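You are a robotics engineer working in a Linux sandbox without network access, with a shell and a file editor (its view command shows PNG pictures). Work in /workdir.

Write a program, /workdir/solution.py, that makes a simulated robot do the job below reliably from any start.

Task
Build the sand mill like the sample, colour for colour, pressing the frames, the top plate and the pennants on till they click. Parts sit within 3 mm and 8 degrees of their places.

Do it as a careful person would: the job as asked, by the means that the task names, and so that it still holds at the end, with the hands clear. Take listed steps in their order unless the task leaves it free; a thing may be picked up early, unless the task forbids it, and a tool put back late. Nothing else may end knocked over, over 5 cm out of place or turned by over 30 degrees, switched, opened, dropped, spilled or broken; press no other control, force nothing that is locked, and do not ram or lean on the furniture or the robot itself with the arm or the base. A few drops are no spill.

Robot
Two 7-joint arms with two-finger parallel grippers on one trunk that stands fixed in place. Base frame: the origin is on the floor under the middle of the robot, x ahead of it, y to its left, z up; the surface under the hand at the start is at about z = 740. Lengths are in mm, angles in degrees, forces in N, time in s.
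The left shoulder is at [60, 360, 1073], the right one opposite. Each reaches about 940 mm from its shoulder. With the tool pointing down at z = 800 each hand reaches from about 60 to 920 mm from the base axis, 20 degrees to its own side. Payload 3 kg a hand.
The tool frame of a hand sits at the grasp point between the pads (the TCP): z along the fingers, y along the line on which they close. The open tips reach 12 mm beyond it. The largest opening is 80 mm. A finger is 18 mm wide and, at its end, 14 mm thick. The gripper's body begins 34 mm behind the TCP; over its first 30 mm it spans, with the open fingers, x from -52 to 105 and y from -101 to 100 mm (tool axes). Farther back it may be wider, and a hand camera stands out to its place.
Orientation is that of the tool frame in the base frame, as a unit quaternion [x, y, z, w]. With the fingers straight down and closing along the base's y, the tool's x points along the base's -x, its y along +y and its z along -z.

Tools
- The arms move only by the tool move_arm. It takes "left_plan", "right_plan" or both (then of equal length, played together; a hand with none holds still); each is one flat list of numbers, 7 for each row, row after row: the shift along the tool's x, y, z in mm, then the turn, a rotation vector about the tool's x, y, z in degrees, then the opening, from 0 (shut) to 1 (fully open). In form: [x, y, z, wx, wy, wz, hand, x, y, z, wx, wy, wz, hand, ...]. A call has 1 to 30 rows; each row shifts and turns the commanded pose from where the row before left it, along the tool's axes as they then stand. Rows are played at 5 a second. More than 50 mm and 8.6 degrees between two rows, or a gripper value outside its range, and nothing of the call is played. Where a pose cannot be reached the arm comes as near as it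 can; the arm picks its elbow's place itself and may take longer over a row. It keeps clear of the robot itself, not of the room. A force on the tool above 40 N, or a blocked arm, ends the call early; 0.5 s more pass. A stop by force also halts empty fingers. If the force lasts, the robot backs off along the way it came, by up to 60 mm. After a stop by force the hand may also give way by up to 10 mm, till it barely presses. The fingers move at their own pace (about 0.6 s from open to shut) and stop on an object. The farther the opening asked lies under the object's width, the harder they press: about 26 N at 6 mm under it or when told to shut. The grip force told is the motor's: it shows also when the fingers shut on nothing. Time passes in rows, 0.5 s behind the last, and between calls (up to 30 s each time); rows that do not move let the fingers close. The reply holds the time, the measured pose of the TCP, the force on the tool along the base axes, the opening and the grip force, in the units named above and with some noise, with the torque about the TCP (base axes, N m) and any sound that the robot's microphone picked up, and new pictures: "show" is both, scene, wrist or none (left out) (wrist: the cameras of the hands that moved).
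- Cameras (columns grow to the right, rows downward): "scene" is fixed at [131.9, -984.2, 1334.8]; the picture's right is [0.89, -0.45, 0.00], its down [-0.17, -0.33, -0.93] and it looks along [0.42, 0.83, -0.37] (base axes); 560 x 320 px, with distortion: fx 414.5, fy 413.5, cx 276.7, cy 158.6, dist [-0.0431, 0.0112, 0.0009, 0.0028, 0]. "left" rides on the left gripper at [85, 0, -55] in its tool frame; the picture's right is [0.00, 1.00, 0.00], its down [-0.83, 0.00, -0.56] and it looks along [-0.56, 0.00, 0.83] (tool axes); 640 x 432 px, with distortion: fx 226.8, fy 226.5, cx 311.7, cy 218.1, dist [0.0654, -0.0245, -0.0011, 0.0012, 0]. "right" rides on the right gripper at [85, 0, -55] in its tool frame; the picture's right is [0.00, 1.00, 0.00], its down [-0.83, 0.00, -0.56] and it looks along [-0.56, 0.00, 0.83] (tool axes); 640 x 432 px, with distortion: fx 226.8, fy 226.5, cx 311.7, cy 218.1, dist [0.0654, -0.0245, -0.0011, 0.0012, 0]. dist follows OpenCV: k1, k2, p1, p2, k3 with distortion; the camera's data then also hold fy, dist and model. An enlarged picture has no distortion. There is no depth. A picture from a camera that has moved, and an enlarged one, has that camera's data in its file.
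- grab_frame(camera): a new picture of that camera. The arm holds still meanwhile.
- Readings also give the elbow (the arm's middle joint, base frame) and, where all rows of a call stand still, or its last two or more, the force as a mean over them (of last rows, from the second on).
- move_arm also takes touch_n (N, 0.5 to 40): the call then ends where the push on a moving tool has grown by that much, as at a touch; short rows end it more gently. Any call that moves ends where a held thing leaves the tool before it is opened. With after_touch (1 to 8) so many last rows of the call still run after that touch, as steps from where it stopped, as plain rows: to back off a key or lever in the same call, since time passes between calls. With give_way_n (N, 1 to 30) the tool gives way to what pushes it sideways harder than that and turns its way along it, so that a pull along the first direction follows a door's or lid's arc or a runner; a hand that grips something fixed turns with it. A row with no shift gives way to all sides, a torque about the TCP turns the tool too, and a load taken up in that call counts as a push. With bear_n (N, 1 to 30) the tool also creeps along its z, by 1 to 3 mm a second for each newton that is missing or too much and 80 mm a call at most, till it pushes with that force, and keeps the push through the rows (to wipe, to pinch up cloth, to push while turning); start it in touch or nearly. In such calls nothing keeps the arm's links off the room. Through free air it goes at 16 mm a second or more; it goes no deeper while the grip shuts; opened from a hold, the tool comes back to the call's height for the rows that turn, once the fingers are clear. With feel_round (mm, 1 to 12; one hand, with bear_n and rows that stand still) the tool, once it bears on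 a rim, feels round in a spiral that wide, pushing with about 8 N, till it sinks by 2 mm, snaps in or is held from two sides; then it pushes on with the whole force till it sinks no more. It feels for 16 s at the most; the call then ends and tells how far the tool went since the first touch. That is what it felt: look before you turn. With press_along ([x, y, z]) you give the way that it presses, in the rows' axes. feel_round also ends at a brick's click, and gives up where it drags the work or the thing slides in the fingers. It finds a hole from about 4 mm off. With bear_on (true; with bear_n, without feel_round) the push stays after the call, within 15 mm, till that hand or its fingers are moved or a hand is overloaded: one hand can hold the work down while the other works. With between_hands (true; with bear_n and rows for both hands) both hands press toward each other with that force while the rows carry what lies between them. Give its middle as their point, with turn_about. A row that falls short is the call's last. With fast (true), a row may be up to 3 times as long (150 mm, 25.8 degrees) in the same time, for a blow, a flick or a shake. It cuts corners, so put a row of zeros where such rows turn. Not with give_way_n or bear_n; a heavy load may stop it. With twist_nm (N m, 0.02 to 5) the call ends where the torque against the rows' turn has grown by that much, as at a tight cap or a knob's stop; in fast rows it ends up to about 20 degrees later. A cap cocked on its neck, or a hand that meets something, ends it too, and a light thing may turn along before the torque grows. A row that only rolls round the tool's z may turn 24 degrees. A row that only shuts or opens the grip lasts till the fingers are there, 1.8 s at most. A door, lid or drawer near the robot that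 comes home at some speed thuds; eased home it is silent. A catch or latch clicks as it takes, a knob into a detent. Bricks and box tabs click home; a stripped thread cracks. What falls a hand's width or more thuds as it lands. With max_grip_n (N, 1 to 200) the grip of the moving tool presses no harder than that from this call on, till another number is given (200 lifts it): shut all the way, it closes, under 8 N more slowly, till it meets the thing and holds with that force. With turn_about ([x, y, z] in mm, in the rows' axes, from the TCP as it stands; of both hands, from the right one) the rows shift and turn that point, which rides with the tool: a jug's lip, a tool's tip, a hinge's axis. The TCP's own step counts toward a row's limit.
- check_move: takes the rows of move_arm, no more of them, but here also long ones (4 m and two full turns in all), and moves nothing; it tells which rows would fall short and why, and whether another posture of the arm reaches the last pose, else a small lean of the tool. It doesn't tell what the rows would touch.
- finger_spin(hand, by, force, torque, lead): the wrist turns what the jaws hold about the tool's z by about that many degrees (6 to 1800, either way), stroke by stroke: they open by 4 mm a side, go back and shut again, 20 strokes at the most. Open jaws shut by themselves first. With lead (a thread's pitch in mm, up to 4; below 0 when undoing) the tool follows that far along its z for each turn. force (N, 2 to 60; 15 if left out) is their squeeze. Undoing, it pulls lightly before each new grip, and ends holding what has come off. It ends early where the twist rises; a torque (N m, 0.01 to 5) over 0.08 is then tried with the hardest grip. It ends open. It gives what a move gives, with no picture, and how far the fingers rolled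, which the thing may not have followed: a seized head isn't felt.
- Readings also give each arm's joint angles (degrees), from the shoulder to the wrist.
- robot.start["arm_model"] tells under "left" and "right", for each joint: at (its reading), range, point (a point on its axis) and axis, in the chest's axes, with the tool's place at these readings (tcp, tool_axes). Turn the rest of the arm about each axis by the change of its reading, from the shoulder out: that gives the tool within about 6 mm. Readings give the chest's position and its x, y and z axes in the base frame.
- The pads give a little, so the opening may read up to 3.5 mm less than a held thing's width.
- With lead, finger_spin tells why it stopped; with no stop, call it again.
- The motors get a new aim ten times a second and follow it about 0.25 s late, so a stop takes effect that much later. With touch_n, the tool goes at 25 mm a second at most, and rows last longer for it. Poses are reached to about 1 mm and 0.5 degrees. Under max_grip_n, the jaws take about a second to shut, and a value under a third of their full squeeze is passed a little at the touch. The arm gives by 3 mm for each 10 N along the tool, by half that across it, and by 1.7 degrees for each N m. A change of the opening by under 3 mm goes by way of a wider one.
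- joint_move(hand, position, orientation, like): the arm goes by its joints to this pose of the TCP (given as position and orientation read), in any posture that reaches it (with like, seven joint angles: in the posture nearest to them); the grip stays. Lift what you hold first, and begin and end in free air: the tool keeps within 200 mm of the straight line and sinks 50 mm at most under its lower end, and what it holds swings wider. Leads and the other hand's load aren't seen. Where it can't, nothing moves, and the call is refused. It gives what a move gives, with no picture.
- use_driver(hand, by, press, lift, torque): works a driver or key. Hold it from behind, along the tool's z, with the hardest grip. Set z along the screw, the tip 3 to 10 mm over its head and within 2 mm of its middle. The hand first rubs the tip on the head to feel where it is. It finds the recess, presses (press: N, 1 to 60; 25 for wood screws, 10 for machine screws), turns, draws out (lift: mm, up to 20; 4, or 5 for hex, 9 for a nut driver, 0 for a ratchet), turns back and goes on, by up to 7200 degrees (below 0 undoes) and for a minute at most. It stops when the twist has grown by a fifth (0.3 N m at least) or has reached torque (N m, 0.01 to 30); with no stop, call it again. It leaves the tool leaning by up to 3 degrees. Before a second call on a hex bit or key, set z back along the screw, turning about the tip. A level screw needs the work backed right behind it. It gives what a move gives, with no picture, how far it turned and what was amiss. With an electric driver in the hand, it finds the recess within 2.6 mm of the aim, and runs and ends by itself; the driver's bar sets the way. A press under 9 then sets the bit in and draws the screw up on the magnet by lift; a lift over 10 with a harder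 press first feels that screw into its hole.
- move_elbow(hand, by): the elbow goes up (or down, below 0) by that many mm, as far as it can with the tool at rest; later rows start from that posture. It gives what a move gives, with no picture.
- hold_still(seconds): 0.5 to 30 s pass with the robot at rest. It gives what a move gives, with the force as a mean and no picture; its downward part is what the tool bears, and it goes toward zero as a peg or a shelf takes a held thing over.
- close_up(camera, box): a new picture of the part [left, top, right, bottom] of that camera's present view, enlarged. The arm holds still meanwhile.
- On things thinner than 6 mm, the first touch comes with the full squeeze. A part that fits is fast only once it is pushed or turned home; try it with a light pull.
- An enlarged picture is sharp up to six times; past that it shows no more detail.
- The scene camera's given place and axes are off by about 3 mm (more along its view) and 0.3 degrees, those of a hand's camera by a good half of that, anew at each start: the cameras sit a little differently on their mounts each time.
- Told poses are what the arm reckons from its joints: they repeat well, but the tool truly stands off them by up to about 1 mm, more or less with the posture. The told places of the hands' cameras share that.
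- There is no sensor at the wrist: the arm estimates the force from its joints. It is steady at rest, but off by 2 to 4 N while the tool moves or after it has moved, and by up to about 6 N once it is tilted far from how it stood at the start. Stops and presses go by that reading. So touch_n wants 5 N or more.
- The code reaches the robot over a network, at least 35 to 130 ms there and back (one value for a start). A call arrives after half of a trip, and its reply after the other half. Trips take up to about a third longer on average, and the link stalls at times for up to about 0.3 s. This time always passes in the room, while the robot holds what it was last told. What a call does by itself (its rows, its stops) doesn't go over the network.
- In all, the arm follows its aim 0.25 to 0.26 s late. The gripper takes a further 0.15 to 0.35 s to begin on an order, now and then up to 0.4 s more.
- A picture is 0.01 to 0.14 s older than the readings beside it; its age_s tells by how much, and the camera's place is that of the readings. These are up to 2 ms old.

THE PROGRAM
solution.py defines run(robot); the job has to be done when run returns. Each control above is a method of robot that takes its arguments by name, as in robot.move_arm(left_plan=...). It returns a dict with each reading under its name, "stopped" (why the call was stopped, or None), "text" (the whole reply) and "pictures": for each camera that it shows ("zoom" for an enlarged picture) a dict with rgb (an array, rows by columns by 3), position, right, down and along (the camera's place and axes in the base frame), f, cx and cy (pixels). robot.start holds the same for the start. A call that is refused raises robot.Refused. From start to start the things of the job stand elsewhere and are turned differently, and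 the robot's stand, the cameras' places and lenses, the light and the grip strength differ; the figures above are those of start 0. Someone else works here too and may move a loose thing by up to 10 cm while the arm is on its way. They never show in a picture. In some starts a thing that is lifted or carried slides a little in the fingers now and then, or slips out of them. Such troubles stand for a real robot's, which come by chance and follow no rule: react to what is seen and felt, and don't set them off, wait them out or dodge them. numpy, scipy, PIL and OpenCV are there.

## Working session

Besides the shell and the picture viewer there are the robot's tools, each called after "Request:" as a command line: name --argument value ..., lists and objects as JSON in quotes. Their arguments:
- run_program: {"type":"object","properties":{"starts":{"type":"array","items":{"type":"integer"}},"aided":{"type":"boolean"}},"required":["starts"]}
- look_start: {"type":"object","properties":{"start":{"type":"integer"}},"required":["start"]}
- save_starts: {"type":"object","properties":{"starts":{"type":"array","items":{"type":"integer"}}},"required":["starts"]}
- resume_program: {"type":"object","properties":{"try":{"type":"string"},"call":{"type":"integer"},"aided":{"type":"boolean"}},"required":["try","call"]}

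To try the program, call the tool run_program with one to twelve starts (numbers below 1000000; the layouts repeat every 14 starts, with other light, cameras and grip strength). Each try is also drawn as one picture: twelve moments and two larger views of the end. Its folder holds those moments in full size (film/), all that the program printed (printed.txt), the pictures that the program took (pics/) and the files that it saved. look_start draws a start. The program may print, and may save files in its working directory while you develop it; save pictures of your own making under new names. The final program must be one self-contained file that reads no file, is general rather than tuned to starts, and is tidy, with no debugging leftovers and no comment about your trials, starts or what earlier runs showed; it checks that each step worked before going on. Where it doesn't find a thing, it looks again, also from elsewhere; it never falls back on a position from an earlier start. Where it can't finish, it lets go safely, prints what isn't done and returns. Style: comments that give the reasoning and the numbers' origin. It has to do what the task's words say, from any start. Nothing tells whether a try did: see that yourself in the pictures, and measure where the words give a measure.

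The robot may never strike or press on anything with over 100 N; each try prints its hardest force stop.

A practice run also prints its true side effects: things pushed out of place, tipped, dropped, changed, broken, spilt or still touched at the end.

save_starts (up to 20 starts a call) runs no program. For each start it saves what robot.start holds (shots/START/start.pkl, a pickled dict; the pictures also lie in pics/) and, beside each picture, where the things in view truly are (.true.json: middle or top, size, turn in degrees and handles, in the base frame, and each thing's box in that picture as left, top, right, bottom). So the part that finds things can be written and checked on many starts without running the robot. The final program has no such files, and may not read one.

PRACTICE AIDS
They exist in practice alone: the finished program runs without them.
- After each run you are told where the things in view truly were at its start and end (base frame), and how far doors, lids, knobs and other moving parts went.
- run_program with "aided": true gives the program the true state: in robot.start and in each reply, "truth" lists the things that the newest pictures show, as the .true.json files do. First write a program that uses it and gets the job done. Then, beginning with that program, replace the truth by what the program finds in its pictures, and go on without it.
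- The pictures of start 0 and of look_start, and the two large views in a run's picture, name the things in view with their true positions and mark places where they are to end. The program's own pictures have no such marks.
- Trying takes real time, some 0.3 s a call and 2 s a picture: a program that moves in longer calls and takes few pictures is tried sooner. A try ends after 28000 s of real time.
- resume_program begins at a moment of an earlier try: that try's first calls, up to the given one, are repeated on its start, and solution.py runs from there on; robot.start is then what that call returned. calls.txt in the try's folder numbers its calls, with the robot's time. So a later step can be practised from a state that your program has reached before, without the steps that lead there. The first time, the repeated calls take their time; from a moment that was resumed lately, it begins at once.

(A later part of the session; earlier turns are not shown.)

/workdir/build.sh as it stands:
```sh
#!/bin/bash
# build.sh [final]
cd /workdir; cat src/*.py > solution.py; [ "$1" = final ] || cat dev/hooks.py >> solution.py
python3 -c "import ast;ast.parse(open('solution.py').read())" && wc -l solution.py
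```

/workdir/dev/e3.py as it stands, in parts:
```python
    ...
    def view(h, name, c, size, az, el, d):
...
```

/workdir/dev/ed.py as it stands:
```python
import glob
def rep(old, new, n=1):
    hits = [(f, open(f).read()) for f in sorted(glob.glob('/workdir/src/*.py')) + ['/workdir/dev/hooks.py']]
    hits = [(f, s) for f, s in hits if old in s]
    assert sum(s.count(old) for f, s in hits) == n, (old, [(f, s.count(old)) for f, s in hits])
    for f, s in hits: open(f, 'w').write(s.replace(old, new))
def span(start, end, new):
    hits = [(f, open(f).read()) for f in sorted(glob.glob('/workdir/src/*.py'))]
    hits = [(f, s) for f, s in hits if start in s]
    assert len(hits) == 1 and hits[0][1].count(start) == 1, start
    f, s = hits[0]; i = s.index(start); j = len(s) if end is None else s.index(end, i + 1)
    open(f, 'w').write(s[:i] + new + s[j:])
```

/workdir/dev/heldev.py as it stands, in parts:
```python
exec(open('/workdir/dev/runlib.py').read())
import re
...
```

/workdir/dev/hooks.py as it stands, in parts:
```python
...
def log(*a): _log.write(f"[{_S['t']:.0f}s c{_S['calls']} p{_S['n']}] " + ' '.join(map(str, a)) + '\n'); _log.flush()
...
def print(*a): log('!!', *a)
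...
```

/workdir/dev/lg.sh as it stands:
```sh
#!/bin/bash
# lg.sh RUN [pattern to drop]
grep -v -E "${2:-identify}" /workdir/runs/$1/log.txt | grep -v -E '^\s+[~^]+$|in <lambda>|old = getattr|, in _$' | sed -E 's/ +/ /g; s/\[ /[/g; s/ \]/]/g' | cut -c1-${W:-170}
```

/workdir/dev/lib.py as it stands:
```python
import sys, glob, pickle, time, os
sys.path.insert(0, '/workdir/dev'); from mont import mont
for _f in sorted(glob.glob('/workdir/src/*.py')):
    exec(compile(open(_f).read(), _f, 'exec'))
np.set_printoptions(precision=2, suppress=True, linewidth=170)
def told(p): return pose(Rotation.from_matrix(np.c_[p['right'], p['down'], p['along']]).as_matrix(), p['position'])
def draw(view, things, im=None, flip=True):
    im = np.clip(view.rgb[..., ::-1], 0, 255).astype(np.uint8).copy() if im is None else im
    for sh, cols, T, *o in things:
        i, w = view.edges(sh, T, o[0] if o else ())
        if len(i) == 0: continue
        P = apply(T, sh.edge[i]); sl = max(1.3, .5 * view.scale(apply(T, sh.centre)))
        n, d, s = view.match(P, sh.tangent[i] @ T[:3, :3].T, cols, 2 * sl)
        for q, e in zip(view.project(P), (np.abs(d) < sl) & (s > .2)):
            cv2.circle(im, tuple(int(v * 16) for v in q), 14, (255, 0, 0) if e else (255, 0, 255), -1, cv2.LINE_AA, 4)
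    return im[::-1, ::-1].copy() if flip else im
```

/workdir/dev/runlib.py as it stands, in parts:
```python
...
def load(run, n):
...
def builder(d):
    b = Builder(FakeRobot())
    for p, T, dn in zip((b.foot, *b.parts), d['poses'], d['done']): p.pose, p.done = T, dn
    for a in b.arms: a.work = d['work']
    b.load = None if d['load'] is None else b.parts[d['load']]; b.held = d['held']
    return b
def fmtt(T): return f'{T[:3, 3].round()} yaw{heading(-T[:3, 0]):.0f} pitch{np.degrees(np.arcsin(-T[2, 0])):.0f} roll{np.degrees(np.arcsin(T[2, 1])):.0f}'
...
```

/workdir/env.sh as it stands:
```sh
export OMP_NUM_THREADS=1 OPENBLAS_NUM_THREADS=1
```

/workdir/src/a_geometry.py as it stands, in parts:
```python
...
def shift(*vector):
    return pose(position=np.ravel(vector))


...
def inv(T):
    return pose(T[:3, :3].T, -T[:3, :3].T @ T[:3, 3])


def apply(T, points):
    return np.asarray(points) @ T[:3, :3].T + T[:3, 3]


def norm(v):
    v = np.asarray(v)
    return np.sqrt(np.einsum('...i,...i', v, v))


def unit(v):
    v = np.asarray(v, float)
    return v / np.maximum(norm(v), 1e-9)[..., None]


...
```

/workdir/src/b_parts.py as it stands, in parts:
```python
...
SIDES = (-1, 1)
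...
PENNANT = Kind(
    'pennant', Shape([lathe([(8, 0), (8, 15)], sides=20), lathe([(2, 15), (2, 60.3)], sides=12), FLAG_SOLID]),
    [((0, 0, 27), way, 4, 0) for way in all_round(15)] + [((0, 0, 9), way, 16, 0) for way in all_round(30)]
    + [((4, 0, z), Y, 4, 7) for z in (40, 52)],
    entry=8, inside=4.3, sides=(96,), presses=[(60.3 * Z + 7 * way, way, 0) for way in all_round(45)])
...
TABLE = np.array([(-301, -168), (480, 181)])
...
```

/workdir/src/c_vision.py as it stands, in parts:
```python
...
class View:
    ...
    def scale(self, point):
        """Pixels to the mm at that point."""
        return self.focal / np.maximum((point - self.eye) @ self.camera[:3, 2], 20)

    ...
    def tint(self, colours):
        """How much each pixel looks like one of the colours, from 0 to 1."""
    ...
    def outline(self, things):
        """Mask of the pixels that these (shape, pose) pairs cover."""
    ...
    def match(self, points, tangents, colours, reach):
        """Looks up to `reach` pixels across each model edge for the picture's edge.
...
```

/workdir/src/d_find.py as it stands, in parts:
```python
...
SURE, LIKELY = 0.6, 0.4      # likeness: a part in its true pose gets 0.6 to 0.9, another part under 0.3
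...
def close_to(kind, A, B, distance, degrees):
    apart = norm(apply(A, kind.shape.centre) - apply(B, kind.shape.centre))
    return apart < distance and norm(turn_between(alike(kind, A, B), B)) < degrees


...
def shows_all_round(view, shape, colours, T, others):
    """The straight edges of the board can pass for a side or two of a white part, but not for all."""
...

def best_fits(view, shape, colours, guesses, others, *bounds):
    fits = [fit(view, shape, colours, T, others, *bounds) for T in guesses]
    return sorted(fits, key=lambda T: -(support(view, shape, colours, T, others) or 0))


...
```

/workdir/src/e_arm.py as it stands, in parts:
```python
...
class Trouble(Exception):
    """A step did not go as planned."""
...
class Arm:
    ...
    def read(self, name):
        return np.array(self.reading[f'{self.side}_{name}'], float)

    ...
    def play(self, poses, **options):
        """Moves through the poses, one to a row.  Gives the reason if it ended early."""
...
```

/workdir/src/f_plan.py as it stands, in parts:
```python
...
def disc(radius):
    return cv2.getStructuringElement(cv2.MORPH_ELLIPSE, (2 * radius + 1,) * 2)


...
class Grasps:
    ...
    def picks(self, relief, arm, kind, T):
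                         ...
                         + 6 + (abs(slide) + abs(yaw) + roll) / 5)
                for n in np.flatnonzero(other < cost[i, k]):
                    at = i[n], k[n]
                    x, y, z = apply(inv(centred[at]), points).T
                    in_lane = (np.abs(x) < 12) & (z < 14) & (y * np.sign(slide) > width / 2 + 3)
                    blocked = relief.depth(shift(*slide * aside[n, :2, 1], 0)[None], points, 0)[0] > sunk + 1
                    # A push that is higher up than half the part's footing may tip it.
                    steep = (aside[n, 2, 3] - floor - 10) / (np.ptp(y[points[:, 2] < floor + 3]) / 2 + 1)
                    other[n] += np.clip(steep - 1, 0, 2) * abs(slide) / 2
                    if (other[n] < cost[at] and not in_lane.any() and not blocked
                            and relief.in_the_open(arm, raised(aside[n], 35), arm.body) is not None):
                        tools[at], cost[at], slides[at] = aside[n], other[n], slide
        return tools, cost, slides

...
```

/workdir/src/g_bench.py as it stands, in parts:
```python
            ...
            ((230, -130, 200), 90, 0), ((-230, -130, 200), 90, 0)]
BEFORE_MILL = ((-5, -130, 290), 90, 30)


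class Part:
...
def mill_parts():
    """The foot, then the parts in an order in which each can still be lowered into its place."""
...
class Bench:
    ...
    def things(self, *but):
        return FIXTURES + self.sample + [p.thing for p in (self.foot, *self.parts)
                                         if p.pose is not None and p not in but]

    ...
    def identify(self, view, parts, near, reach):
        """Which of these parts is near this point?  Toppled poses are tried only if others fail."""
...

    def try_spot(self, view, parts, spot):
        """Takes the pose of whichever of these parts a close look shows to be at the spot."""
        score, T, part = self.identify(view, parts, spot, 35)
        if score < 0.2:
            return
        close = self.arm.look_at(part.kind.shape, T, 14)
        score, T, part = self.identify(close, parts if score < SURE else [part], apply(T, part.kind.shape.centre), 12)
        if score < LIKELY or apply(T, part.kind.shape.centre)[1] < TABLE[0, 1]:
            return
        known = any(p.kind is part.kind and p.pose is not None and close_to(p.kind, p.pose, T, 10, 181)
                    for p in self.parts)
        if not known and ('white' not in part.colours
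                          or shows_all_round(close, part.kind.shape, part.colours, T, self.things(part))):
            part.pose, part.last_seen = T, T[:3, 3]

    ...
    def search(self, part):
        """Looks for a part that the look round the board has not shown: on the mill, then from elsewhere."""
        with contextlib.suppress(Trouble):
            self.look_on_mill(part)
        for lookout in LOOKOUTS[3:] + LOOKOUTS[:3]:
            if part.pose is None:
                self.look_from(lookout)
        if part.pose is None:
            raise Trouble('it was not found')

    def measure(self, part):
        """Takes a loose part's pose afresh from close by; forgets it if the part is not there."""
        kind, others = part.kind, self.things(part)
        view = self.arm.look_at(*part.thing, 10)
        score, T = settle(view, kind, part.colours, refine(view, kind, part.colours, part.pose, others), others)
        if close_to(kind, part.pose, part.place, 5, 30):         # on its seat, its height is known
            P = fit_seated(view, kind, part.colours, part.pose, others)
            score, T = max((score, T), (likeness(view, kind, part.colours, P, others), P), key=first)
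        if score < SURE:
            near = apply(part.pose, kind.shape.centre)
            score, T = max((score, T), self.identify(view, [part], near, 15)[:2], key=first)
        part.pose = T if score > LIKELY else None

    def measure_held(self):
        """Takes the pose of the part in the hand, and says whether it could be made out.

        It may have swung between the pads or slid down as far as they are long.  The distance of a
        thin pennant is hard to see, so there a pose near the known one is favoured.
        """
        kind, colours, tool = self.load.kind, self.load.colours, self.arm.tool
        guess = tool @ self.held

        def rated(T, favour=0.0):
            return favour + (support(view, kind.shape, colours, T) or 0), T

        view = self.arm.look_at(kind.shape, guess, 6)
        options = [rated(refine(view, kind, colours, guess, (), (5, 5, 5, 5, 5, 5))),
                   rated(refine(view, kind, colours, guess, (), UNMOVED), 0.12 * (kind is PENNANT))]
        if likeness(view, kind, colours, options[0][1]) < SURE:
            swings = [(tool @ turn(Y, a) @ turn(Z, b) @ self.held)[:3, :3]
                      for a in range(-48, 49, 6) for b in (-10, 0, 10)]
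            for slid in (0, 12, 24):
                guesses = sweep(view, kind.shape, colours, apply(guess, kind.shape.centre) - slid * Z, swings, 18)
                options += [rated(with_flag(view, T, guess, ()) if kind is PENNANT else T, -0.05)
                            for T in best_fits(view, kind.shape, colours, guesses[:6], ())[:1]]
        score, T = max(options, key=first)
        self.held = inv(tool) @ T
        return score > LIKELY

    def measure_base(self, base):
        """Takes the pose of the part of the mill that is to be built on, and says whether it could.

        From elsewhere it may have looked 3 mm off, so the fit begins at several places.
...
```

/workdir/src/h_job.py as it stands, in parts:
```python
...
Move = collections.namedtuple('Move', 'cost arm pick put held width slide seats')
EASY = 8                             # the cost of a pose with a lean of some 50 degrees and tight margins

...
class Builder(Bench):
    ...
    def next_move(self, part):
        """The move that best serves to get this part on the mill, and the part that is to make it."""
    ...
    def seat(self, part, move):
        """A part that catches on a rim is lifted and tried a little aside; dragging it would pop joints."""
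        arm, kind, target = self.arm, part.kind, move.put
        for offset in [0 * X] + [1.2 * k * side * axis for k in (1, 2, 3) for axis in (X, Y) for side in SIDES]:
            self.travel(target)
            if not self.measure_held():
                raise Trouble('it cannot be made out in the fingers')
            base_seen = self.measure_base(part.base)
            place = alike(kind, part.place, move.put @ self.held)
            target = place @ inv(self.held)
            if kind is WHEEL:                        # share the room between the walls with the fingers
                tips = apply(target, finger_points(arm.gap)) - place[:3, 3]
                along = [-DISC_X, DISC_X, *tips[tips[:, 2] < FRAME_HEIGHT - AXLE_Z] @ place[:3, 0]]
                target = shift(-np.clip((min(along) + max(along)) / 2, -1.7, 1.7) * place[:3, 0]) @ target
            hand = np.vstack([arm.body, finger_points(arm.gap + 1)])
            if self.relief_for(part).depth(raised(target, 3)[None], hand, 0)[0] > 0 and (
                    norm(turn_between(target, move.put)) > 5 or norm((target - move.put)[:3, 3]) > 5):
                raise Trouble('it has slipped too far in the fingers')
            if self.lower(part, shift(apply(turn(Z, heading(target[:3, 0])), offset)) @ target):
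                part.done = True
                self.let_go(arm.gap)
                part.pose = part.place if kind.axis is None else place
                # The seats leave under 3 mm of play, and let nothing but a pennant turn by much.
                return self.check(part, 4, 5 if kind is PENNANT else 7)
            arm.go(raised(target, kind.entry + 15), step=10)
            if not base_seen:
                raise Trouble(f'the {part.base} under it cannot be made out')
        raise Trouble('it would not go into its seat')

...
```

```bash
cd /workdir && . ./env.sh; cat dev/mc.py; ls -la /tmp/mc* 2>/dev/null; grep -h -B1 "it has moved" runs/02[5-9]_*/log.txt runs/03*/log.txt | grep measure | sed -E 's/ +/ /g' | cut -c1-140
```

```text
exec(open('/workdir/dev/sim.py').read())
import time
np.set_printoptions(precision=0, suppress=True)
seed,N=int(sys.argv[1]),int(sys.argv[2]); rng=np.random.default_rng(seed)
ds=[load(r,40)[1] for r in ('031_start53','031_start55','031_start43','031_start46')]
res=[]
for it in range(N):
    w=rng.integers(4); d=dict(ds[w]); k=rng.integers(13); parts=mill_parts()
    d['poses']=[p.design if i<=k else None for i,p in enumerate(parts)]; d['done']=[i<=k for i in range(14)]; d['load']=None
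    b=builder(d); p=b.parts[k]; b.use=lambda a: setattr(b,'arm',a)
    for a in b.arms: a.reading[a.side+'_position']=(a.work@a.rest)[:3,3]; a.aim=a.tool
    relief=Relief(b.things()); relief.fill=cv2.morphologyEx(relief.tops,cv2.MORPH_CLOSE,disc(2))
    while True:
        xy=rng.normal((-20,20),(90,70))
        if not (-150<xy[1]<165 and -280<xy[0]<300): continue
        T=drop(p.kind,pose(Rotation.random(random_state=rng).as_matrix(),(*xy,100)),relief,rng,900)
        if gap_below(p.kind,T)<6: break
    p.pose=T; t=time.time()
    c=b.pick_cost(p,relief); c2=np.nan
    ok=True
    if c>25:
        c2=least_cost(p.kind,b.picks_of(p,relief,Grasps.skewed_picks))
        try: m=b.next_move(p)[1]
        except Trouble: ok=False
        print(it,'w',w,p,'centre',apply(T,p.kind.shape.centre),'z',(T[:3,2]*10),'x',T[:3,0]*10,'pick %.0f skew %.0f'%(c,c2),'OK %.0f'%m.cost if ok else 'NONE','%.0fs'%(time.time()-t),flush=True)
    res.append((ok,w,k,T))
print(np.mean([r[0] for r in res])); pickle.dump(res,open(f'/tmp/mc{seed}.pkl','wb'))
-rw-r--r-- 1 agent agent 18347 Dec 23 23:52 /tmp/mc1.pkl
-rw-r--r-- 1 agent agent 18347 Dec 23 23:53 /tmp/mc2.pkl
[118s c62 p41] measure white pan None 
[150s c75 p46] measure white pan None 
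[118s c78 p37] measure purple pail None 
[677s c541 p112] measure red pennant None 
[714s c563 p120] measure red pennant None 
[321s c248 p62] measure pink wheel [-232.7 -78.5 18. ] y177.9 t56.1 moved[-27.9 1.8 -0. ] s0.50 err[ 3.2 -1.9 -0. ]
[148s c96 p41] measure purple pail [ 77.9 -144.8 2.8] y-9.3 t86.4 moved[ 7.1 -2.5 0.5] s0.76 err[ 0.3 -0.9 1.7]
[584s c384 p129] measure white pan [68.8 88.3 23.2] y153.4 t49.6 moved[-15.9 -5.3 -9.4] s0.45 err[153.3 9. 12.3]
[620s c404 p138] measure white pan None 
[837s c479 p180] measure white pan [190.8 -18.8 16.9] y72.8 t45.4 moved[ 9.6 -18. -0.9] s0.50 err[275.9 -98.4 6.5]
[881s c503 p188] measure white pan None 
[1037s c555 p209] measure purple pail [-135.3 61.4 5.2] y16.0 t4.3 moved[ 6.9 6.6 -5.7] s0.51 err[ 5.9 3.4 -5.8]
[1136s c597 p223] measure purple pail [-142.5 44.1 32.4] y89.9 t150.3 moved[ 0.3 -22.5 30.6] s0.58 err[-9.1 0.1 -0.7]
[88s c42 p32] measure white pan [ 112.9 -127.3 -1.2] y147.8 t19.5 moved[-0.6 0.4 -1. ] s0.67 err[-0.2 0. -0.7]
[327s c167 p63] measure white pan [91.7 93.8 23.7] y6.7 t59.1 moved[ 3.3 -3.2 -7.7] s0.55 err[-150.6 233.8 23.8]
[381s c186 p69] measure white pan [ 91.6 106.7 32.2] y-173.9 t121.8 moved[7.5 9.7 2. ] s0.53 err[-150.6 233.1 24. ]
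[402s c321 p70] measure orange wheel None 
```

```bash
cd /workdir && . ./env.sh; cat src/c_vision.py | sed -n 1,135p
```

```text
# ----------------------------------------------------------------------------------------------
# Seeing
# ----------------------------------------------------------------------------------------------

# Hue, its spread and the least saturation of the toy's plastics.  The table's wood lies between
# orange and yellow, but is duller than both.  A flag's flat face often glares, which dulls its red.
PLASTICS = dict(red=(1, 12, 0.45), orange=(22, 9, 0.55), yellow=(46, 11, 0.58), green=(131, 20, 0.3),
                teal=(172, 14, 0.3), blue=(218, 16, 0.3), purple=(272, 22, 0.3), pink=(336, 13, 0.3),
                flag=(357, 20, 0.2))

# How far a fit may stray from its guess: along x, y, z, then round them.
FREE = (20, 20, 20, 30, 30, 30)


def ramp(x, low, high):
    return np.clip((x - low) / (high - low), 0, 1)


def sample(image, pixels):
    pixels = np.asarray(pixels, np.float32)
    return cv2.remap(image, pixels[..., 0], pixels[..., 1], cv2.INTER_LINEAR)


def smooth(image, sigma):
    small = cv2.resize(image, None, fx=0.25, fy=0.25, interpolation=cv2.INTER_AREA)
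    return cv2.resize(cv2.GaussianBlur(small, (0, 0), sigma / 4), image.shape[1::-1])


class View:
    """A picture without distortion, with the pose of its camera."""

    def __init__(self, picture, camera, gains=1.0, hand=()):
        self.camera, self.eye = camera, camera[:3, 3]
        self.hand = list(hand)                       # (shape, pose) of the fingers in the picture
        self.focal, self.middle = picture['f'], np.array([picture['cx'], picture['cy']])
        self.rgb = cv2.GaussianBlur((picture['rgb'] * gains).astype(np.float32), (0, 0), 0.9)
        self.size = np.array(self.rgb.shape[1::-1])
        even = np.sqrt(self.rgb + 8)                 # the root evens out grain in light and shade
        self.slopes = [cv2.Sobel(even, -1, 1, 0), cv2.Sobel(even, -1, 0, 1)]
        self.grain = max(0.25, float(np.median(norm(self.slopes[0][::4, ::4]))))
        self.tints = {}

    def project(self, points):
        c = (points - self.eye) @ self.camera[:3, :3]
        return c[..., :2] / np.maximum(c[..., 2:], 5) * self.focal + self.middle

    def ray(self, pixel):
        return unit(self.camera[:3, :3] @ np.r_[(pixel - self.middle) / self.focal, 1])

    def on_level(self, pixel, z):
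        ray = self.ray(pixel)
        return self.eye + ray * (z - self.eye[2]) / min(ray[2], -0.05)

    def scale(self, point):
        """Pixels to the mm at that point."""
        return self.focal / np.maximum((point - self.eye) @ self.camera[:3, 2], 20)

    def inside(self, pixels, border=3):
        return ((pixels > border) & (pixels < self.size - 1 - border)).all(axis=-1)

    def tint(self, colours):
        """How much each pixel looks like one of the colours, from 0 to 1."""
        if colours not in self.tints:
            hue, saturation, value = cv2.split(cv2.cvtColor(self.rgb / 255, cv2.COLOR_RGB2HSV))
            maps = []
            for colour in colours:
                if colour == 'white':
                    maps.append(ramp(saturation, 0.32, 0.2) * ramp(value, 0.12, 0.2))
                elif colour == 'black':
                    maps.append(ramp(value, 0.5, 0.3))
                else:
                    middle, spread, least = PLASTICS[colour]
                    maps.append(ramp(np.abs(wrap(hue - middle)), spread + 2, spread - 2)
                                * ramp(saturation, least - 0.06, least + 0.06))
            self.tints[colours] = np.max(maps, axis=0).astype(np.float32)
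        return self.tints[colours]

    def strength(self, slope):
        """Edge strength from 0 to 1; it saturates so that faint white edges count, too."""
        slope = np.maximum(slope - self.grain, 0)
        return slope / (slope + 2 * self.grain)

    def in_sight(self, points, others):
        """Which points are in the picture and not behind the fingers, the other things or the board."""
        seen = self.inside(self.project(points))
        rays = unit(points - self.eye)
        board = [(BOARDS, shift(0, 0, -2.5))] * bool(np.any(points[:, 2] < -2.5))
        for shape, T in self.hand + list(others) + board:
            offset = apply(T, shape.centre) - self.eye
            near = seen & (offset @ offset - (rays @ offset) ** 2 < shape.radius ** 2)
            if near.any():
                back = inv(T)
                seen[near] = ~hidden(apply(back, points[near]), apply(back, self.eye),
                                     shape.triangles, slack=2.0)
        return seen

    def outline(self, things):
        """Mask of the pixels that these (shape, pose) pairs cover."""
        mask = np.zeros(self.rgb.shape[:2], np.uint8)
        for shape, T in things:
            corners = np.clip(self.project(apply(T, shape.triangles)), -5000, 5000)
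            for triangle in np.round(corners * 4).astype(np.int32):
                cv2.fillConvexPoly(mask, triangle, 1, shift=2)
        return mask

    def edges(self, shape, T, others=()):
        """The shape's edge samples that can be seen, and their weights: creases are often faint."""
        index, contour = shape.edges_seen(apply(inv(T), self.eye))
        seen = self.in_sight(apply(T, shape.edge[index]), others)
        return index[seen], (shape.length[index] * np.where(contour, 1, 0.5))[seen]

    def match(self, points, tangents, colours, reach):
        """Looks up to `reach` pixels across each model edge for the picture's edge.

        Gives the direction of the search, the offset found (pixels) and the edge's strength.
        """
        pixels = self.project(points)
        along = unit(self.project(points + 0.1 * tangents) - pixels).astype(np.float32)
        across = along[:, ::-1] * np.float32([1, -1])
        steps = np.arange(-int(reach) - 1, int(reach) + 2)
        line = pixels[:, None] + steps[:, None] * across[:, None]
        dx, dy = (sample(s, line) for s in self.slopes)
        slope, askew = (norm(dx * d[:, :1, None] + dy * d[:, 1:, None]) for d in (across, along))
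        before, peak, after = slope[:, :-2], slope[:, 1:-1], slope[:, 2:]
        beside = across[:, None] * max(2.5, 1.5 * self.scale(points[0]))   # rims shine; look past them
        tint = np.max([sample(self.tint(colours), line[:, 1:-1] + k * beside) for k in (-1, 0, 1)], 0)
        strength = (self.strength(peak - askew[:, 1:-1]) * (peak >= before) * (peak > after)
                    * (0.2 + 0.8 * tint))
        best = np.arange(len(points)), np.argmax(strength * np.exp(-(steps[1:-1] / reach) ** 2), 1)
        bend = np.minimum((before - 2 * peak + after)[best], -1e-6)
        return across, steps[1:-1][best[1]] + (before - after)[best] / bend / 2, strength[best]
```

```bash
cd /workdir && . ./env.sh; cat > dev/whiteset.py <<'EOF'
exec(open('/workdir/dev/runlib.py').read())
import re
out=[]
runs=sorted(glob.glob('/workdir/runs/03[0-3]_*'))[int(sys.argv[1])::2]
for run in runs:
    for line in open(run+'/log.txt'):
        m=re.match(r'\[\d+s c\d+ p(\d+)\] +identify \[([^\]]*)\] (12|15) -> white (pan|top plate) ([\d.]+) .*err\[([^\]]*)\]',line)
        if not m or float(m[5])<0.4: continue
        n=int(m[1]); near=np.array(m[2].split(),float); err=norm(np.array(m[6].split(),float))
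        v,d=load(run,n); p=[q for q in d['parts'] if q.kind.name==m[4]][0]
        b=builder(d); p=b.parts[d['parts'].index(p)-1]
        s,T,_=b.identify(v,[p],near,int(m[3]))
        if s<0.4: continue
        W=inv(d['work']); e=[norm(apply(T,p.kind.shape.centre)-apply(W,t['centre'])) for t in d['truth'] if t['name'].endswith(p.kind.name)]
        out.append((run,n,m[4],s,T,min(e) if e else err))
pickle.dump(out,open(f'/tmp/white{sys.argv[1]}.pkl','wb')); print(len(out))
EOF
(python3 dev/whiteset.py 0 & python3 dev/whiteset.py 1; wait)
```

```text
48
105
```

```bash
cd /workdir && . ./env.sh; sed -n 135,230p src/c_vision.py | grep -A16 -E "def (edges_shown|support)" | head -34; cat > dev/whiteev.py <<'EOF'
exec(open('/workdir/dev/runlib.py').read())
S=pickle.load(open('/tmp/white0.pkl','rb'))+pickle.load(open('/tmp/white1.pkl','rb'))
rows=[]
for run,n,name,s,T,err in S:
    v,d=load(run,n); p=[q for q in d['parts'] if q.kind.name==name][0]; shape=p.kind.shape; others=d['things'](p)
    c=apply(T,shape.centre)
    if c[1]<TABLE[0,1]: continue
    sar=shows_all_round(v,shape,p.colours,T,others)
    grey=v.rgb.min(axis=2); mask=v.outline([(shape,T)]); k=disc(int(2*v.scale(c)))
    free=cv2.dilate(v.outline(v.hand+others),k)==0
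    inside=(mask>0)&(v.tint(('white',))>.5)
    ring=(cv2.dilate(mask,k,iterations=5)>cv2.dilate(mask,k))&free
    ring2=ring&(v.tint(('white',))>.5)
    ins=inside&free if (inside&free).sum()>50 else inside
    f=[np.percentile(grey[ins],q)/np.percentile(grey[ring],r) if ring.any() and ins.any() else 9 for q,r in ((50,50),(75,50),(75,75),(90,75),(90,90))]
    rows.append((err>8,f[3],os.path.basename(run),n,name,'s%.2f'%s,'err%.0f'%err,sar,c.round(),np.round(f,2)))
rows.sort(key=lambda r:r[:2])
t=[r for r in rows if not r[0]]; print(len(t))
for r in t[:12]: print(*r[2:])
print()
for r in [r for r in rows if r[0]]: print(*r[2:])
EOF
python3 dev/whiteev.py
```

```text
def edges_shown(view, shape, colours, T, index):
    """How clearly the picture shows each of these edge samples, from 0 to 1."""
    slack = max(1.3, 0.5 * view.scale(apply(T, shape.centre)))
    _, offset, strength = view.match(apply(T, shape.edge[index]), shape.tangent[index] @ T[:3, :3].T,
                                     colours, 2 * slack)
    return ramp(strength, 0.1, 0.45) * np.exp(-(offset / slack) ** 4)


def support(view, shape, colours, T, others=()):
    """The share of the shape's visible edges that the picture shows, or None if few are visible."""
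    index, weight = view.edges(shape, T, others)
    if weight.sum() < 25:
        return None
    return float(np.average(edges_shown(view, shape, colours, T, index), weights=weight))


def direction_maps(view, colours, low, cell, cells):
    """Coarse maps of where the picture has an edge in each of eight directions, then of the colour.

    The maps begin at the pixel `low` and have `cells` cells a side, each `cell` pixels wide.
    """
    fine = min(3, int(np.ceil(cell)))
    steps = (np.arange(cells * fine) - (fine - 1) / 2) * cell / fine
    grid = low + np.stack(np.meshgrid(steps, steps), axis=-1)
    dx, dy = (sample(s, grid) for s in view.slopes)
71
030_start32 19 top plate s0.90 err1 True [-85. -84.   8.] [1.37 1.37 1.31 1.31 1.27]
030_start41 21 pan s0.61 err1 True [ 14. -92.   8.] [1.29 1.43 1.27 1.34 1.27]
032_start50 22 pan s0.70 err1 True [  29. -129.    6.] [1.62 1.82 1.31 1.36 1.26]
032_start47 22 pan s0.64 err2 True [ 25. -85.   8.] [1.25 1.43 1.31 1.39 1.34]
031_start55 21 pan s0.59 err0 True [ 14. -94.   8.] [1.33 1.48 1.3  1.39 1.29]
033_start61 22 pan s0.62 err1 True [ 25. -85.   8.] [1.24 1.41 1.32 1.39 1.34]
031_start46 21 pan s0.61 err3 True [  22. -107.    5.] [1.42 1.55 1.31 1.39 1.32]
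031_start48 23 pan s0.58 err3 True [ 25. -85.   8.] [1.27 1.44 1.31 1.39 1.32]
032_start46 21 pan s0.66 err3 True [  23. -108.    8.] [1.43 1.56 1.31 1.39 1.33]
033_start65 22 pan s0.63 err2 True [ 24. -84.   8.] [1.28 1.46 1.33 1.4  1.36]
031_start51 22 pan s0.64 err1 True [ 25. -87.   8.] [1.29 1.47 1.33 1.4  1.36]
033_start62 23 pan s0.62 err0 True [ 24. -84.   8.] [1.31 1.49 1.33 1.41 1.33]

032_start54 175 pan s0.45 err278 True [181.   5.  23.] [0.87 0.9  0.88 0.9  0.89]
032_start54 114 pan s0.41 err204 True [182. -17.  66.] [0.88 0.91 0.89 0.91 0.9 ]
032_start54 109 pan s0.46 err204 True [180.   5.  23.] [0.88 0.9  0.89 0.91 0.9 ]
032_start54 212 pan s0.53 err326 False [-293. -161.   62.] [0.99 1.02 0.95 0.97 0.94]
032_start54 200 pan s0.58 err327 False [-314. -148.   14.] [0.99 1.02 0.96 0.98 0.95]
032_start54 149 pan s0.58 err327 False [-313. -148.   13.] [0.99 1.02 0.96 0.98 0.95]
032_start54 95 pan s0.49 err73 False [  57. -109.   39.] [2.16 2.23 0.98 1.   0.99]
032_start54 107 pan s0.46 err359 False [326.  57.  26.] [1.07 1.08 0.98 1.   0.81]
032_start54 173 pan s0.51 err414 False [329.  81.  20.] [1.11 1.12 0.99 1.   0.98]
032_start54 172 pan s0.52 err414 False [330.  82.  19.] [1.12 1.13 0.99 1.   0.98]
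032_start54 116 pan s0.69 err264 False [ 257. -101.   27.] [1.02 1.03 1.01 1.01 1.  ]
032_start54 192 pan s0.70 err392 False [ 260. -102.   27.] [1.01 1.02 1.01 1.01 1.01]
032_start54 90 pan s0.49 err211 False [-108.  104.   27.] [1.9  1.94 1.01 1.02 1.  ]
032_start54 87 pan s0.45 err90 False [  34. -156.   40.] [1.22 1.23 1.01 1.02 0.97]
032_start54 122 pan s0.47 err73 False [  52. -123.   23.] [1.64 1.7  1.01 1.03 0.99]
032_start54 182 pan s0.46 err274 False [170. -15.  29.] [1.   1.05 1.01 1.03 1.  ]
032_start54 101 pan s0.45 err165 False [13. 83. 22.] [1.1  1.11 1.03 1.04 1.02]
033_start63 78 pan s0.60 err541 False [-296. -162.   53.] [1.13 1.14 1.03 1.04 1.01]
032_start54 152 pan s0.55 err295 False [-314. -101.   12.] [1.35 1.42 1.   1.05 1.01]
032_start54 202 pan s0.53 err296 False [-314. -101.   12.] [1.35 1.42 0.99 1.05 1.01]
032_start54 86 pan s0.41 err142 False [-118. -153.   61.] [1.04 1.05 1.02 1.05 1.04]
032_start54 97 pan s0.41 err175 False [33. 90. 26.] [1.12 1.13 1.05 1.06 1.  ]
032_start54 164 pan s0.43 err78 False [-8. 90. 26.] [1.35 1.38 1.04 1.06 1.03]
032_start54 158 pan s0.52 err87 False [-93. 172.  16.] [1.09 1.2  1.04 1.06 1.01]
032_start54 213 pan s0.55 err294 True [-314. -100.   13.] [1.37 1.43 1.01 1.06 1.02]
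032_start54 106 pan s0.56 err431 False [408.  41.  21.] [1.34 1.43 1.05 1.06 1.  ]
032_start54 168 pan s0.57 err69 False [-16.  85.  18.] [1.94 1.98 1.05 1.06 1.02]
032_start54 102 pan s0.45 err166 False [24. 83. 23.] [1.11 1.13 1.06 1.07 1.02]
033_start63 82 pan s0.54 err561 False [-299.   13.   13.] [1.16 1.18 1.07 1.08 1.05]
033_start63 72 pan s0.52 err219 False [  26. -102.    8.] [1.7  1.82 1.07 1.1  1.06]
032_start54 88 pan s0.46 err190 False [ 49. 101.  30.] [1.19 1.21 1.12 1.13 1.07]
032_start54 169 pan s0.44 err138 False [53. 78. 23.] [1.14 1.18 1.13 1.14 1.1 ]
032_start54 83 pan s0.58 err164 False [46. 75. 17.] [1.1  1.17 1.12 1.14 1.07]
032_start54 123 pan s0.45 err189 False [81. 89. 26.] [1.27 1.29 1.16 1.16 1.08]
032_start54 159 pan s0.48 err125 False [38. 99. 30.] [1.17 1.2  1.14 1.16 1.14]
032_start54 144 pan s0.51 err160 False [75. 92. 24.] [1.23 1.25 1.16 1.17 1.1 ]
032_start54 162 pan s0.45 err176 False [91. 93. 26.] [1.29 1.3  1.17 1.17 1.06]
032_start54 190 pan s0.48 err183 False [98. 93. 24.] [1.34 1.36 1.17 1.18 1.07]
032_start54 146 pan s0.52 err187 True [102.  92.  25.] [1.35 1.38 1.17 1.18 1.05]
032_start54 197 pan s0.46 err167 False [82. 89. 25.] [1.22 1.26 1.17 1.18 1.09]
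032_start54 115 pan s0.53 err202 False [98. 94. 24.] [1.39 1.42 1.18 1.18 1.05]
032_start54 94 pan s0.54 err202 False [95. 94. 24.] [1.34 1.36 1.18 1.19 1.06]
032_start54 203 pan s0.58 err189 False [-260.   15.   32.] [1.81 1.88 1.14 1.19 1.12]
032_start54 131 pan s0.56 err172 True [87. 90. 25.] [1.26 1.29 1.18 1.19 1.06]
032_start54 174 pan s0.57 err188 False [103.  83.  21.] [1.33 1.39 1.2  1.21 1.19]
033_start63 69 pan s0.53 err278 False [ 92. 100.  28.] [1.2  1.25 1.19 1.21 1.18]
033_start63 63 pan s0.56 err278 False [ 92. 100.  28.] [1.2  1.26 1.19 1.22 1.18]
032_start54 180 pan s0.48 err286 True [187.  -3.  20.] [1.17 1.24 1.18 1.24 1.21]
032_start54 129 pan s0.46 err154 False [69. 94. 28.] [1.24 1.38 1.25 1.3  1.24]
032_start54 171 pan s0.53 err474 False [387.  38.  27.] [1.48 1.5  1.36 1.38 1.05]
032_start54 163 pan s0.62 err13 False [-92.  95.  20.] [1.45 1.63 1.5  1.58 1.55]
032_start54 198 pan s0.44 err8 False [-85.  93.  14.] [1.55 1.8  1.02 1.61 1.27]
```

```bash
cd /workdir && . ./env.sh; cat > /tmp/e.py <<'EOF'
exec(open('dev/ed.py').read())
rep('''def best_fits(view''', '''def outshines(view, shape, T, others):
    """White plastic is 1.3 times as bright as what is round it or more; a bright patch of board, up to 1.2 times."""
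    rim = np.ones((2 * int(2 * view.scale(apply(T, shape.centre))) + 1,) * 2, np.uint8)
    mask, grey = view.outline([(shape, T)]), view.rgb.min(axis=2)
    within = mask > view.outline(view.hand)
    around = cv2.dilate(mask, rim, iterations=5) > cv2.dilate(mask | view.outline(view.hand + others), rim)
    return within.any() and around.any() and np.percentile(grey[within], 75) > 1.24 * np.percentile(grey[around], 75)


def best_fits(view''')
rep('''        if not known and ('white' not in part.colours
                          or shows_all_round(close, part.kind.shape, part.colours, T, self.things(part))):
''', '''        if not known and self.credible(close, part, T):
''')
rep('''    def try_spot(self, view, parts, spot):''', '''    def credible(self, view, part, T):
        """A white part is easily fancied on the grey board.  A dull one counts only once a search has failed."""
        shape, others = part.kind.shape, self.things(part)
        return 'white' not in part.colours or shows_all_round(view, shape, part.colours, T, others) and (
            part.kind is PENNANT or part.troubles[NOT_FOUND] or outshines(view, shape, T, others))

    def try_spot(self, view, parts, spot):''')
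rep('''            raise Trouble('it was not found')''', '''            raise Trouble(NOT_FOUND)''')
rep('''BEFORE_MILL = ((-5, -130, 290), 90, 30)
''', '''BEFORE_MILL = ((-5, -130, 290), 90, 30)
NOT_FOUND = 'it was not found'
''')
rep('''        part.pose = T if score > LIKELY else None

    def measure_held''', '''        there = score > LIKELY and (close_to(kind, T, part.pose, 7, 15) or self.credible(view, part, T))
        part.pose = T if there else None

    def measure_held''')
rep('''                    other[n] += np.clip(steep - 1, 0, 2) * abs(slide) / 2''', '''                    other[n] += np.clip(steep - 1, 0, 2) * abs(slide) * (2.5 if kind is PENNANT else 0.5)''')
EOF
python3 /tmp/e.py; ./build.sh; cat > /tmp/t.py <<'EOF'
exec(open('/workdir/dev/runlib.py').read())
S=pickle.load(open('/tmp/white0.pkl','rb'))+pickle.load(open('/tmp/white1.pkl','rb'))
C=collections.Counter()
for run,n,name,s,T,err in S:
    v,d=load(run,n); p=[q for q in d['parts'] if q.kind.name==name][0]; shape=p.kind.shape; others=d['things'](p)
    if apply(T,shape.centre)[1]<TABLE[0,1]: continue
    C[err>8, bool(shows_all_round(v,shape,p.colours,T,others)), bool(outshines(v,shape,T,others))]+=1
print(C)
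np.set_printoptions(precision=0, suppress=True)
parts=mill_parts()
for s in (1,2):
    for ok,w,k,T in pickle.load(open(f'/tmp/mc{s}.pkl','rb')):
        p=parts[k+1]
        if not ok: print(w,p,apply(T,p.kind.shape.centre),'z',T[:3,2]*10,'x',T[:3,0]*10)
EOF
python3 /tmp/t.py
```

```text
2434 solution.py
Counter({(np.False_, True, True): 70, (np.True_, False, False): 42, (np.True_, True, False): 6, (np.True_, False, True): 3, (np.True_, True, True): 1, (np.False_, False, True): 1})
1 orange wheel [33. 37. 30.] z [8. 5. 3.] x [-2.  7. -7.]
2 red pennant [52. 73.  5.] z [ 3.  9. -0.] x [ 9. -3. -4.]
1 green frame [-10.  64.  24.] z [ -1. -10.   0.] x [-10.   1.   0.]
0 red pennant [-16. -62.   8.] z [ 8. -6. -1.] x [-5. -8.  3.]
0 red pennant [-31. 116.   4.] z [10.  0. -1.] x [-0. 10. -3.]
3 green sieve [22. 49. 18.] z [1. 4. 9.] x [-4.  9. -4.]
0 red pennant [51. 64.  9.] z [-6. -8. -1.] x [-7.  5.  5.]
1 red pennant [-85. 132.   4.] z [  1. -10.   2.] x [9. 2. 4.]
2 red pennant [ 47. 162.   3.] z [5. 8. 1.] x [-7.  4.  6.]
0 red pennant [29. 71.  5.] z [  2. -10.  -0.] x [-9. -1. -4.]
0 pink wheel [35. 62. 18.] z [-0. -3.  9.] x [10. -1. -0.]
0 yellow wheel [169. 138.  12.] z [2. 3. 9.] x [-9. -3.  3.]
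0 yellow hopper [ 29. 151.   5.] z [4. 7. 6.] x [ 9. -1. -4.]
1 green frame [  3. 100.  24.] z [ 6.  8. -0.] x [ 8. -6. -0.]
1 green sieve [  3. 101.   9.] z [-0.  0. 10.] x [-8. -6.  0.]
3 yellow hopper [-35.  44.  18.] z [7. 5. 5.] x [ 7. -6. -4.]
1 white pan [-14. 153.   2.] z [  0.  -2. -10.] x [ 6. -8.  2.]
2 orange wheel [ 49. 128.  24.] z [ 5. -8. -2.] x [ 0. -2. 10.]
1 pink wheel [ 55. 144.   9.] z [ 0. -4. -9.] x [-9. -4.  2.]
1 green sieve [-140.  157.   -3.] z [-0. -0. 10.] x [ 1. 10.  0.]
1 yellow hopper [-48.  73.  20.] z [  0.  -0. -10.] x [-10.  -1.  -0.]
0 yellow hopper [91. 45. 17.] z [6. 6. 5.] x [ 8. -4. -5.]
2 green sieve [34. 64.  9.] z [ 0.  0. 10.] x [ 7.  7. -0.]
1 yellow wheel [ 10. 152.   6.] z [-2.  4. -9.] x [-9. -4. -0.]
0 red pennant [99. 40. 12.] z [ -2. -10.  -1.] x [ 0. -1. 10.]
1 yellow hopper [-34.  62.  17.] z [-8.  4.  5.] x [-6.  1. -8.]
0 yellow hopper [-4. 77. 20.] z [ -0.  -0. -10.] x [ 6. -8. -0.]
3 green sieve [10. 55. 11.] z [  0.  -1. -10.] x [-1. 10. -1.]
3 green sieve [24. 54. 11.] z [-0.  1. 10.] x [ 1. 10. -1.]
1 red pennant [ 18. 147.   0.] z [-10.  -2.  -1.] x [-1. -1. 10.]
0 red pennant [-35.  91.   5.] z [-5. -9. -1.] x [ 9. -4. -2.]
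2 green sieve [-10.  93.   9.] z [-0.  0. 10.] x [ 3. 10. -0.]
2 orange wheel [ -6. 140.  11.] z [-7. -7.  3.] x [-7.  6. -3.]
2 yellow hopper [-24.  51.  17.] z [-6.  6.  5.] x [ 0. -7.  7.]
2 white top plate [ 9. 94.  9.] z [ 0.  0. 10.] x [  1. -10.   0.]
```

```bash
cd /workdir && . ./env.sh; for n in 56 57 60 65 66; do echo == $n; W=150 dev/lg.sh 033_start$n 'identify|short at' | grep -E "MOVE|held|base|lower|check" | awk '/MOVE/{if(f)printf "%s",b; b="";f=0} {b=b $0 "\n"} /lower False/{f=1} END{if(f)printf "%s",b}' | grep -v -E "held d \[-?0.[0-2]? -?0.[0-2]? -?0.[0-2]?\]" | cut -d']' -f2- ; done
```

```text
== 56
 MOVE purple pail seat left cost 1.8 w32 s0 [112. -146. 18.] yaw-59 pitch-3 roll13 -> [44. 0. 29.] yaw30 pitch20 roll-0
 held d [-0.2 0.3 -0.2] [-0.3 -0.3 0.1] gap 29.7 s0.82 err[-0.5 0.1 -0.3]
 held d [0.7 0.1 -0.6] [-0.1 0.5 0.] gap 29.7 s0.69 err[-1.8 -1. 0.6]
 base teal foot [0.8 0.9 -0.1] y-0.1 t0.0 d [-0.2 -0.3 0.9] s0.77 err[-1.4 -0.1 -0.1]
 lower False off [-0.5 0.1 5.3] F [1.2 0.1 -0.6] calls 8
 base teal foot [0.6 1.1 -0.5] y-0.1 t0.0 d [-0.2 0.2 -0.4] s0.78 err[-1.6 0.1 -0.5]
 lower False off [0.2 -0. 7.1] F [1.9 0.3 0.4] calls 8
 base teal foot [0.8 1.2 -0.3] y0.0 t0.0 d [0.2 0.1 0.2] s0.75 err[-1.4 0.2 -0.3]
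 lower True off [-0.2 0. 1.2] F [-0.2 0.4 -0.3] calls 12
 check purple pail [-0.5 -0.1 0.6] [-0.2 0.1 0.] s0.86
== 57
 MOVE purple pail seat right cost 0.1 w32 s0 [51. -67. 27.] yaw153 pitch1 roll-3 -> [45. 1. 30.] yaw165 pitch-0 roll-0
 held d [0.7 0.2 -1.] [-0.6 0.2 0.] gap 30.4 s0.74 err[-0.3 0. 1.5]
 base teal foot [0.3 1.8 0.3] y0.2 t0.0 d [-0.5 0.5 0.5] s0.81 err[-2.4 0.6 0.3]
 lower False off [0.2 0.2 7.2] F [-0.2 -0.5 0.7] calls 7
 base teal foot [0.5 2.3 0.2] y0.2 t0.0 d [0.3 0.5 -0.1] s0.76 err[-2.2 1.1 0.2]
 lower False off [0. 0.2 7.8] F [-0.4 0.2 1.5] calls 7
 base teal foot [-0.4 1.8 -0.1] y0.3 t0.0 d [-1. -0.5 -0.3] s0.80 err[-3.1 0.6 -0.1]
 lower True off [0.3 0.4 2.] F [0.1 -0.2 2.1] calls 11
 check purple pail [-0.5 0. 0.8] [0. -1.3 -0.] s0.76
== 60
 MOVE purple pail seat right cost 0.3 w32 s0 [-83. -143. 14.] yaw120 pitch-0 roll0 -> [43. 2. 29.] yaw165 pitch0 roll-0
 held d [0.4 -0.2 -0.2] [0.3 -0.1 0.] gap 30.6 s0.74 err[0.6 -1.1 0.7]
 base teal foot [-1.5 1.7 -1.1] y0.2 t0.0 d [-0.9 0.2 0.] s0.79 err[-1.9 -0.2 -1.1]
 lower False off [0.7 0.2 7.2] F [0.6 -0.3 0.1] calls 7
 base teal foot [-1.5 1.6 -0.8] y0.2 t0.0 d [-0. -0.1 0.3] s0.82 err[-1.9 -0.3 -0.8]
 lower False off [0.4 0.5 7.8] F [0.1 0.2 -1.8] calls 7
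 base teal foot [-1.5 1.6 -0.6] y0.1 t0.0 d [-0. -0. 0.2] s0.81 err[-2. -0.3 -0.6]
 lower True off [0.2 0.4 1.5] F [1.4 0. -0.5] calls 11
 check purple pail [0.5 0.9 0.7] [0.1 -1.3 -0.] s0.76
== 65
 MOVE purple pail seat right cost 0.2 w32 s0 [101. -119. 26.] yaw-180 pitch-0 roll0 -> [44. 2. 30.] yaw180 pitch0 roll0
 held d [0.5 0.1 -0.7] [-0.2 -0.1 0.] gap 30.2 s0.65 err[0.3 -0.3 0.9]
 base teal foot [-0.3 1.8 -0.8] y0.1 t0.0 d [-0.8 0.4 0.] s0.85 err[-1.9 -0.5 -0.8]
 lower False off [0.7 0.3 6.6] F [0.3 -0.7 0.] calls 8
 base teal foot [-1.1 1.6 -0.6] y-0.3 t0.0 d [-0.8 -0.2 0.2] s0.83 err[-1.7 -0.7 -0.6]
 lower False off [-0.7 -0.6 7.8] F [1. -1.2 -1.4] calls 7
 base teal foot [-0.9 1.6 -0.9] y-0.2 t0.0 d [0.2 -0.1 -0.3] s0.86 err[-1.5 -0.7 -0.9]
 lower False off [-0.3 0.7 4.7] F [0.9 0.8 -1.] calls 9
 base teal foot [-0.6 1.8 -0.9] y-0.1 t0.0 d [0.3 0.2 -0.] s0.86 err[-1.2 -0.5 -0.9]
 lower False off [0.5 0. 7.3] F [1.9 -0.9 0.9] calls 7
 base teal foot [-0.6 1.7 -0.7] y-0.3 t0.0 d [-0. -0.1 0.2] s0.83 err[-1.2 -0.6 -0.7]
 lower False off [0.5 -0.2 6.6] F [1.1 0.2 -0.9] calls 8
 base teal foot [-1.1 1.9 -1.] y0.0 t0.0 d [-0.5 0.3 -0.3] s0.83 err[-1.7 -0.3 -1.]
 lower False off [0.1 0.3 8.1] F [0.4 0.1 1.6] calls 7
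 base teal foot [-1.3 1.9 -1.1] y0.0 t0.0 d [-0.2 0. -0.1] s0.85 err[-1.9 -0.3 -1.1]
 lower True off [-0.1 0.1 2.5] F [1.2 0.7 1.2] calls 11
 check purple pail [0.1 -0.3 0.8] [0.7 -1.5 0.] s0.74
== 66
 MOVE red pennant seat right cost 0.1 w4 s0 [57. -155. 19.] yaw180 pitch0 roll0 -> [25. -1. 220.] yaw166 pitch-0 roll-0
 base white top plate [-18.8 -1.1 179.9] y0.6 t0.0 d [0. 0.5 0.3] s0.96 err[1. 0.2 -0.1]
 lower False off [-0.6 0.1 8.1] F [-0.8 0.4 0.7] calls 7
 base white top plate [-18.3 -1.5 179.5] y0.7 t0.0 d [0.4 -0.4 -0.4] s0.93 err[1.4 -0.2 -0.5]
 lower False off [-0.2 0.8 8.5] F [-2.2 -1.1 2.1] calls 7
 base white top plate [-18.7 -1.3 179.5] y0.7 t0.0 d [-0.3 0.2 -0.1] s0.95 err[1.1 -0. -0.5]
 lower True off [0.1 0.2 3.7] F [-0.5 -2.1 -0.9] calls 9
 check red pennant [-0.7 0.2 0.1] [0.2 0.1 -0.] s0.90
```

```bash
cd /workdir && . ./env.sh; cat > dev/heldstat.py <<'EOF'
import re,glob,collections,numpy as np,sys
np.set_printoptions(precision=2,suppress=True)
D=collections.defaultdict(list)
for f in glob.glob('/workdir/runs/%s_*/log.txt'%sys.argv[1]):
    cur=None
    for l in open(f):
        m=re.search(r'MOVE \w+ ([a-z ]+) (seat|ASIDE) .*-> .* yaw(-?\d+) pitch(-?\d+)',l)
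        if m: cur=[m[1],[],float(m[3])] if m[2]=='seat' and abs(int(m[4]))<15 else None
        m=re.search(r'held d \[([^\]]*)\]',l)
        if m and cur: cur[1].append(np.array(m[1].split(),float))
        m=re.search(r'lower (True|False)',l)
        if m and cur:
            s=np.sum(cur[1],0)
            if np.linalg.norm(s)<3: D[cur[0]].append(np.r_[cur[1][0],s,m[1]=='True'])
            cur=None
for k,v in D.items():
    v=np.array(v); print(k,len(v),'first',v[:,:3].mean(0),'sum',v[:,3:6].mean(0),'sd',v[:,3:6].std(0),'ok',v[:,6].mean().round(2), 'missed:',*v[v[:,6]==0,3:6])
EOF
python3 dev/heldstat.py '03[1-3]'
```

```text
pan 25 first [-0.34  0.07 -0.13] sum [-0.24  0.09 -0.17] sd [0.39 0.12 0.69] ok 0.88 missed: [ 0.7  0.6 -0.7] [0.4 0.  0. ] [-0.2  0.1  0.4]
pail 25 first [-0.09  0.07  0.07] sum [ 0.04  0.08 -0.1 ] sd [0.51 0.4  0.72] ok 0.72 missed: [ 0.5 -0.2 -0.3] [0.  0.5 0. ] [ 0.9  0.2 -1.1] [ 0.7  0.1 -0.8] [-0.1  0.4  0.6] [0. 0. 0.] [-1.   0.   0.6]
wheel 80 first [-0.06  0.07  0.04] sum [-0.03  0.07  0.03] sd [0.36 0.07 0.46] ok 1.0 missed:
frame 50 first [-0.07  0.03 -0.18] sum [-0.1   0.04 -0.15] sd [0.39 0.2  0.44] ok 0.96 missed: [-0.1  0.1  0.4] [ 0.1  0.2 -0.2]
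top plate 26 first [-0.17 -0.01  0.17] sum [-0.11  0.02  0.13] sd [0.4  0.16 0.43] ok 1.0 missed:
hopper 25 first [-0.06  0.09 -0.38] sum [ 0.07  0.08 -0.34] sd [0.55 0.26 0.52] ok 1.0 missed:
sieve 19 first [ 0.11  0.04 -0.41] sum [ 0.15  0.04 -0.31] sd [0.35 0.24 0.75] ok 1.0 missed:
pennant 51 first [ 0.05 -0.    0.12] sum [0.1  0.03 0.2 ] sd [0.19 0.09 0.42] ok 0.94 missed: [0.  0.1 0.3] [-0.2  0.1  0. ] [ 0.4 -0.1  0.3]
```

```bash
cd /workdir && . ./env.sh; cat > /tmp/e.py <<'EOF'
exec(open('dev/ed.py').read())
rep('''        score, T = max(options, key=first)
        self.held = inv(tool) @ T
''', '''        score, T = max(options, key=first)
        centre, known = (apply(P, kind.shape.centre) for P in (T, guess))
        if norm(centre - known) < 2:                 # so small a change in its distance is mostly noise
            ray = unit(centre - view.eye)
            T = shift(0.75 * ((known - centre) @ ray) * ray) @ T
        self.held = inv(tool) @ T
''')
rep('''        for offset in [0 * X] + [1.2 * k * side * axis for k in (1, 2, 3) for axis in (X, Y) for side in SIDES]:
''', '''        for offset in SEAT_OFFSETS:
''')
rep('''EASY = 8 ''', '''# Where to try a part round its seat, in steps of the least play.  Along the camera's view, x, errors are larger.
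SEAT_OFFSETS = sorted(1.2 * np.mgrid[-3:4, -2:3, :1].reshape(3, -1).T, key=lambda v: norm(v * (0.7, 1, 1)))[:15]
EASY = 8 ''')
EOF
python3 /tmp/e.py; ./build.sh; cat > /tmp/t.py <<'EOF'
exec(open('dev/runlib.py').read())
print(np.array(SEAT_OFFSETS)[:,:2].T)
v,d=load('033_start59',51)
b=builder(d); b.use=lambda a: setattr(b,'arm',a)
for a in b.arms: a.reading[a.side+'_position']=(a.work@a.rest)[:3,3]; a.aim=a.tool
p,m=b.next_move(b.parts[2]); print(p,m.arm.side,m.cost,m.width,m.slide,fmtt(m.pick),fmtt(m.put))
EOF
python3 /tmp/t.py
```

```text
2440 solution.py
[[ 0.  -1.2  1.2  0.   0.  -1.2 -1.2  1.2  1.2 -2.4  2.4 -2.4 -2.4  2.4  2.4]
 [ 0.   0.   0.  -1.2  1.2 -1.2  1.2 -1.2  1.2  0.   0.  -1.2  1.2 -1.2  1.2]]
red pennant right 38.74927636536968 16 -19.0 [80. 92. 17.] yaw-149 pitch-50 roll-0 [ 27. -97.  17.] yaw-150 pitch-50 roll0
```

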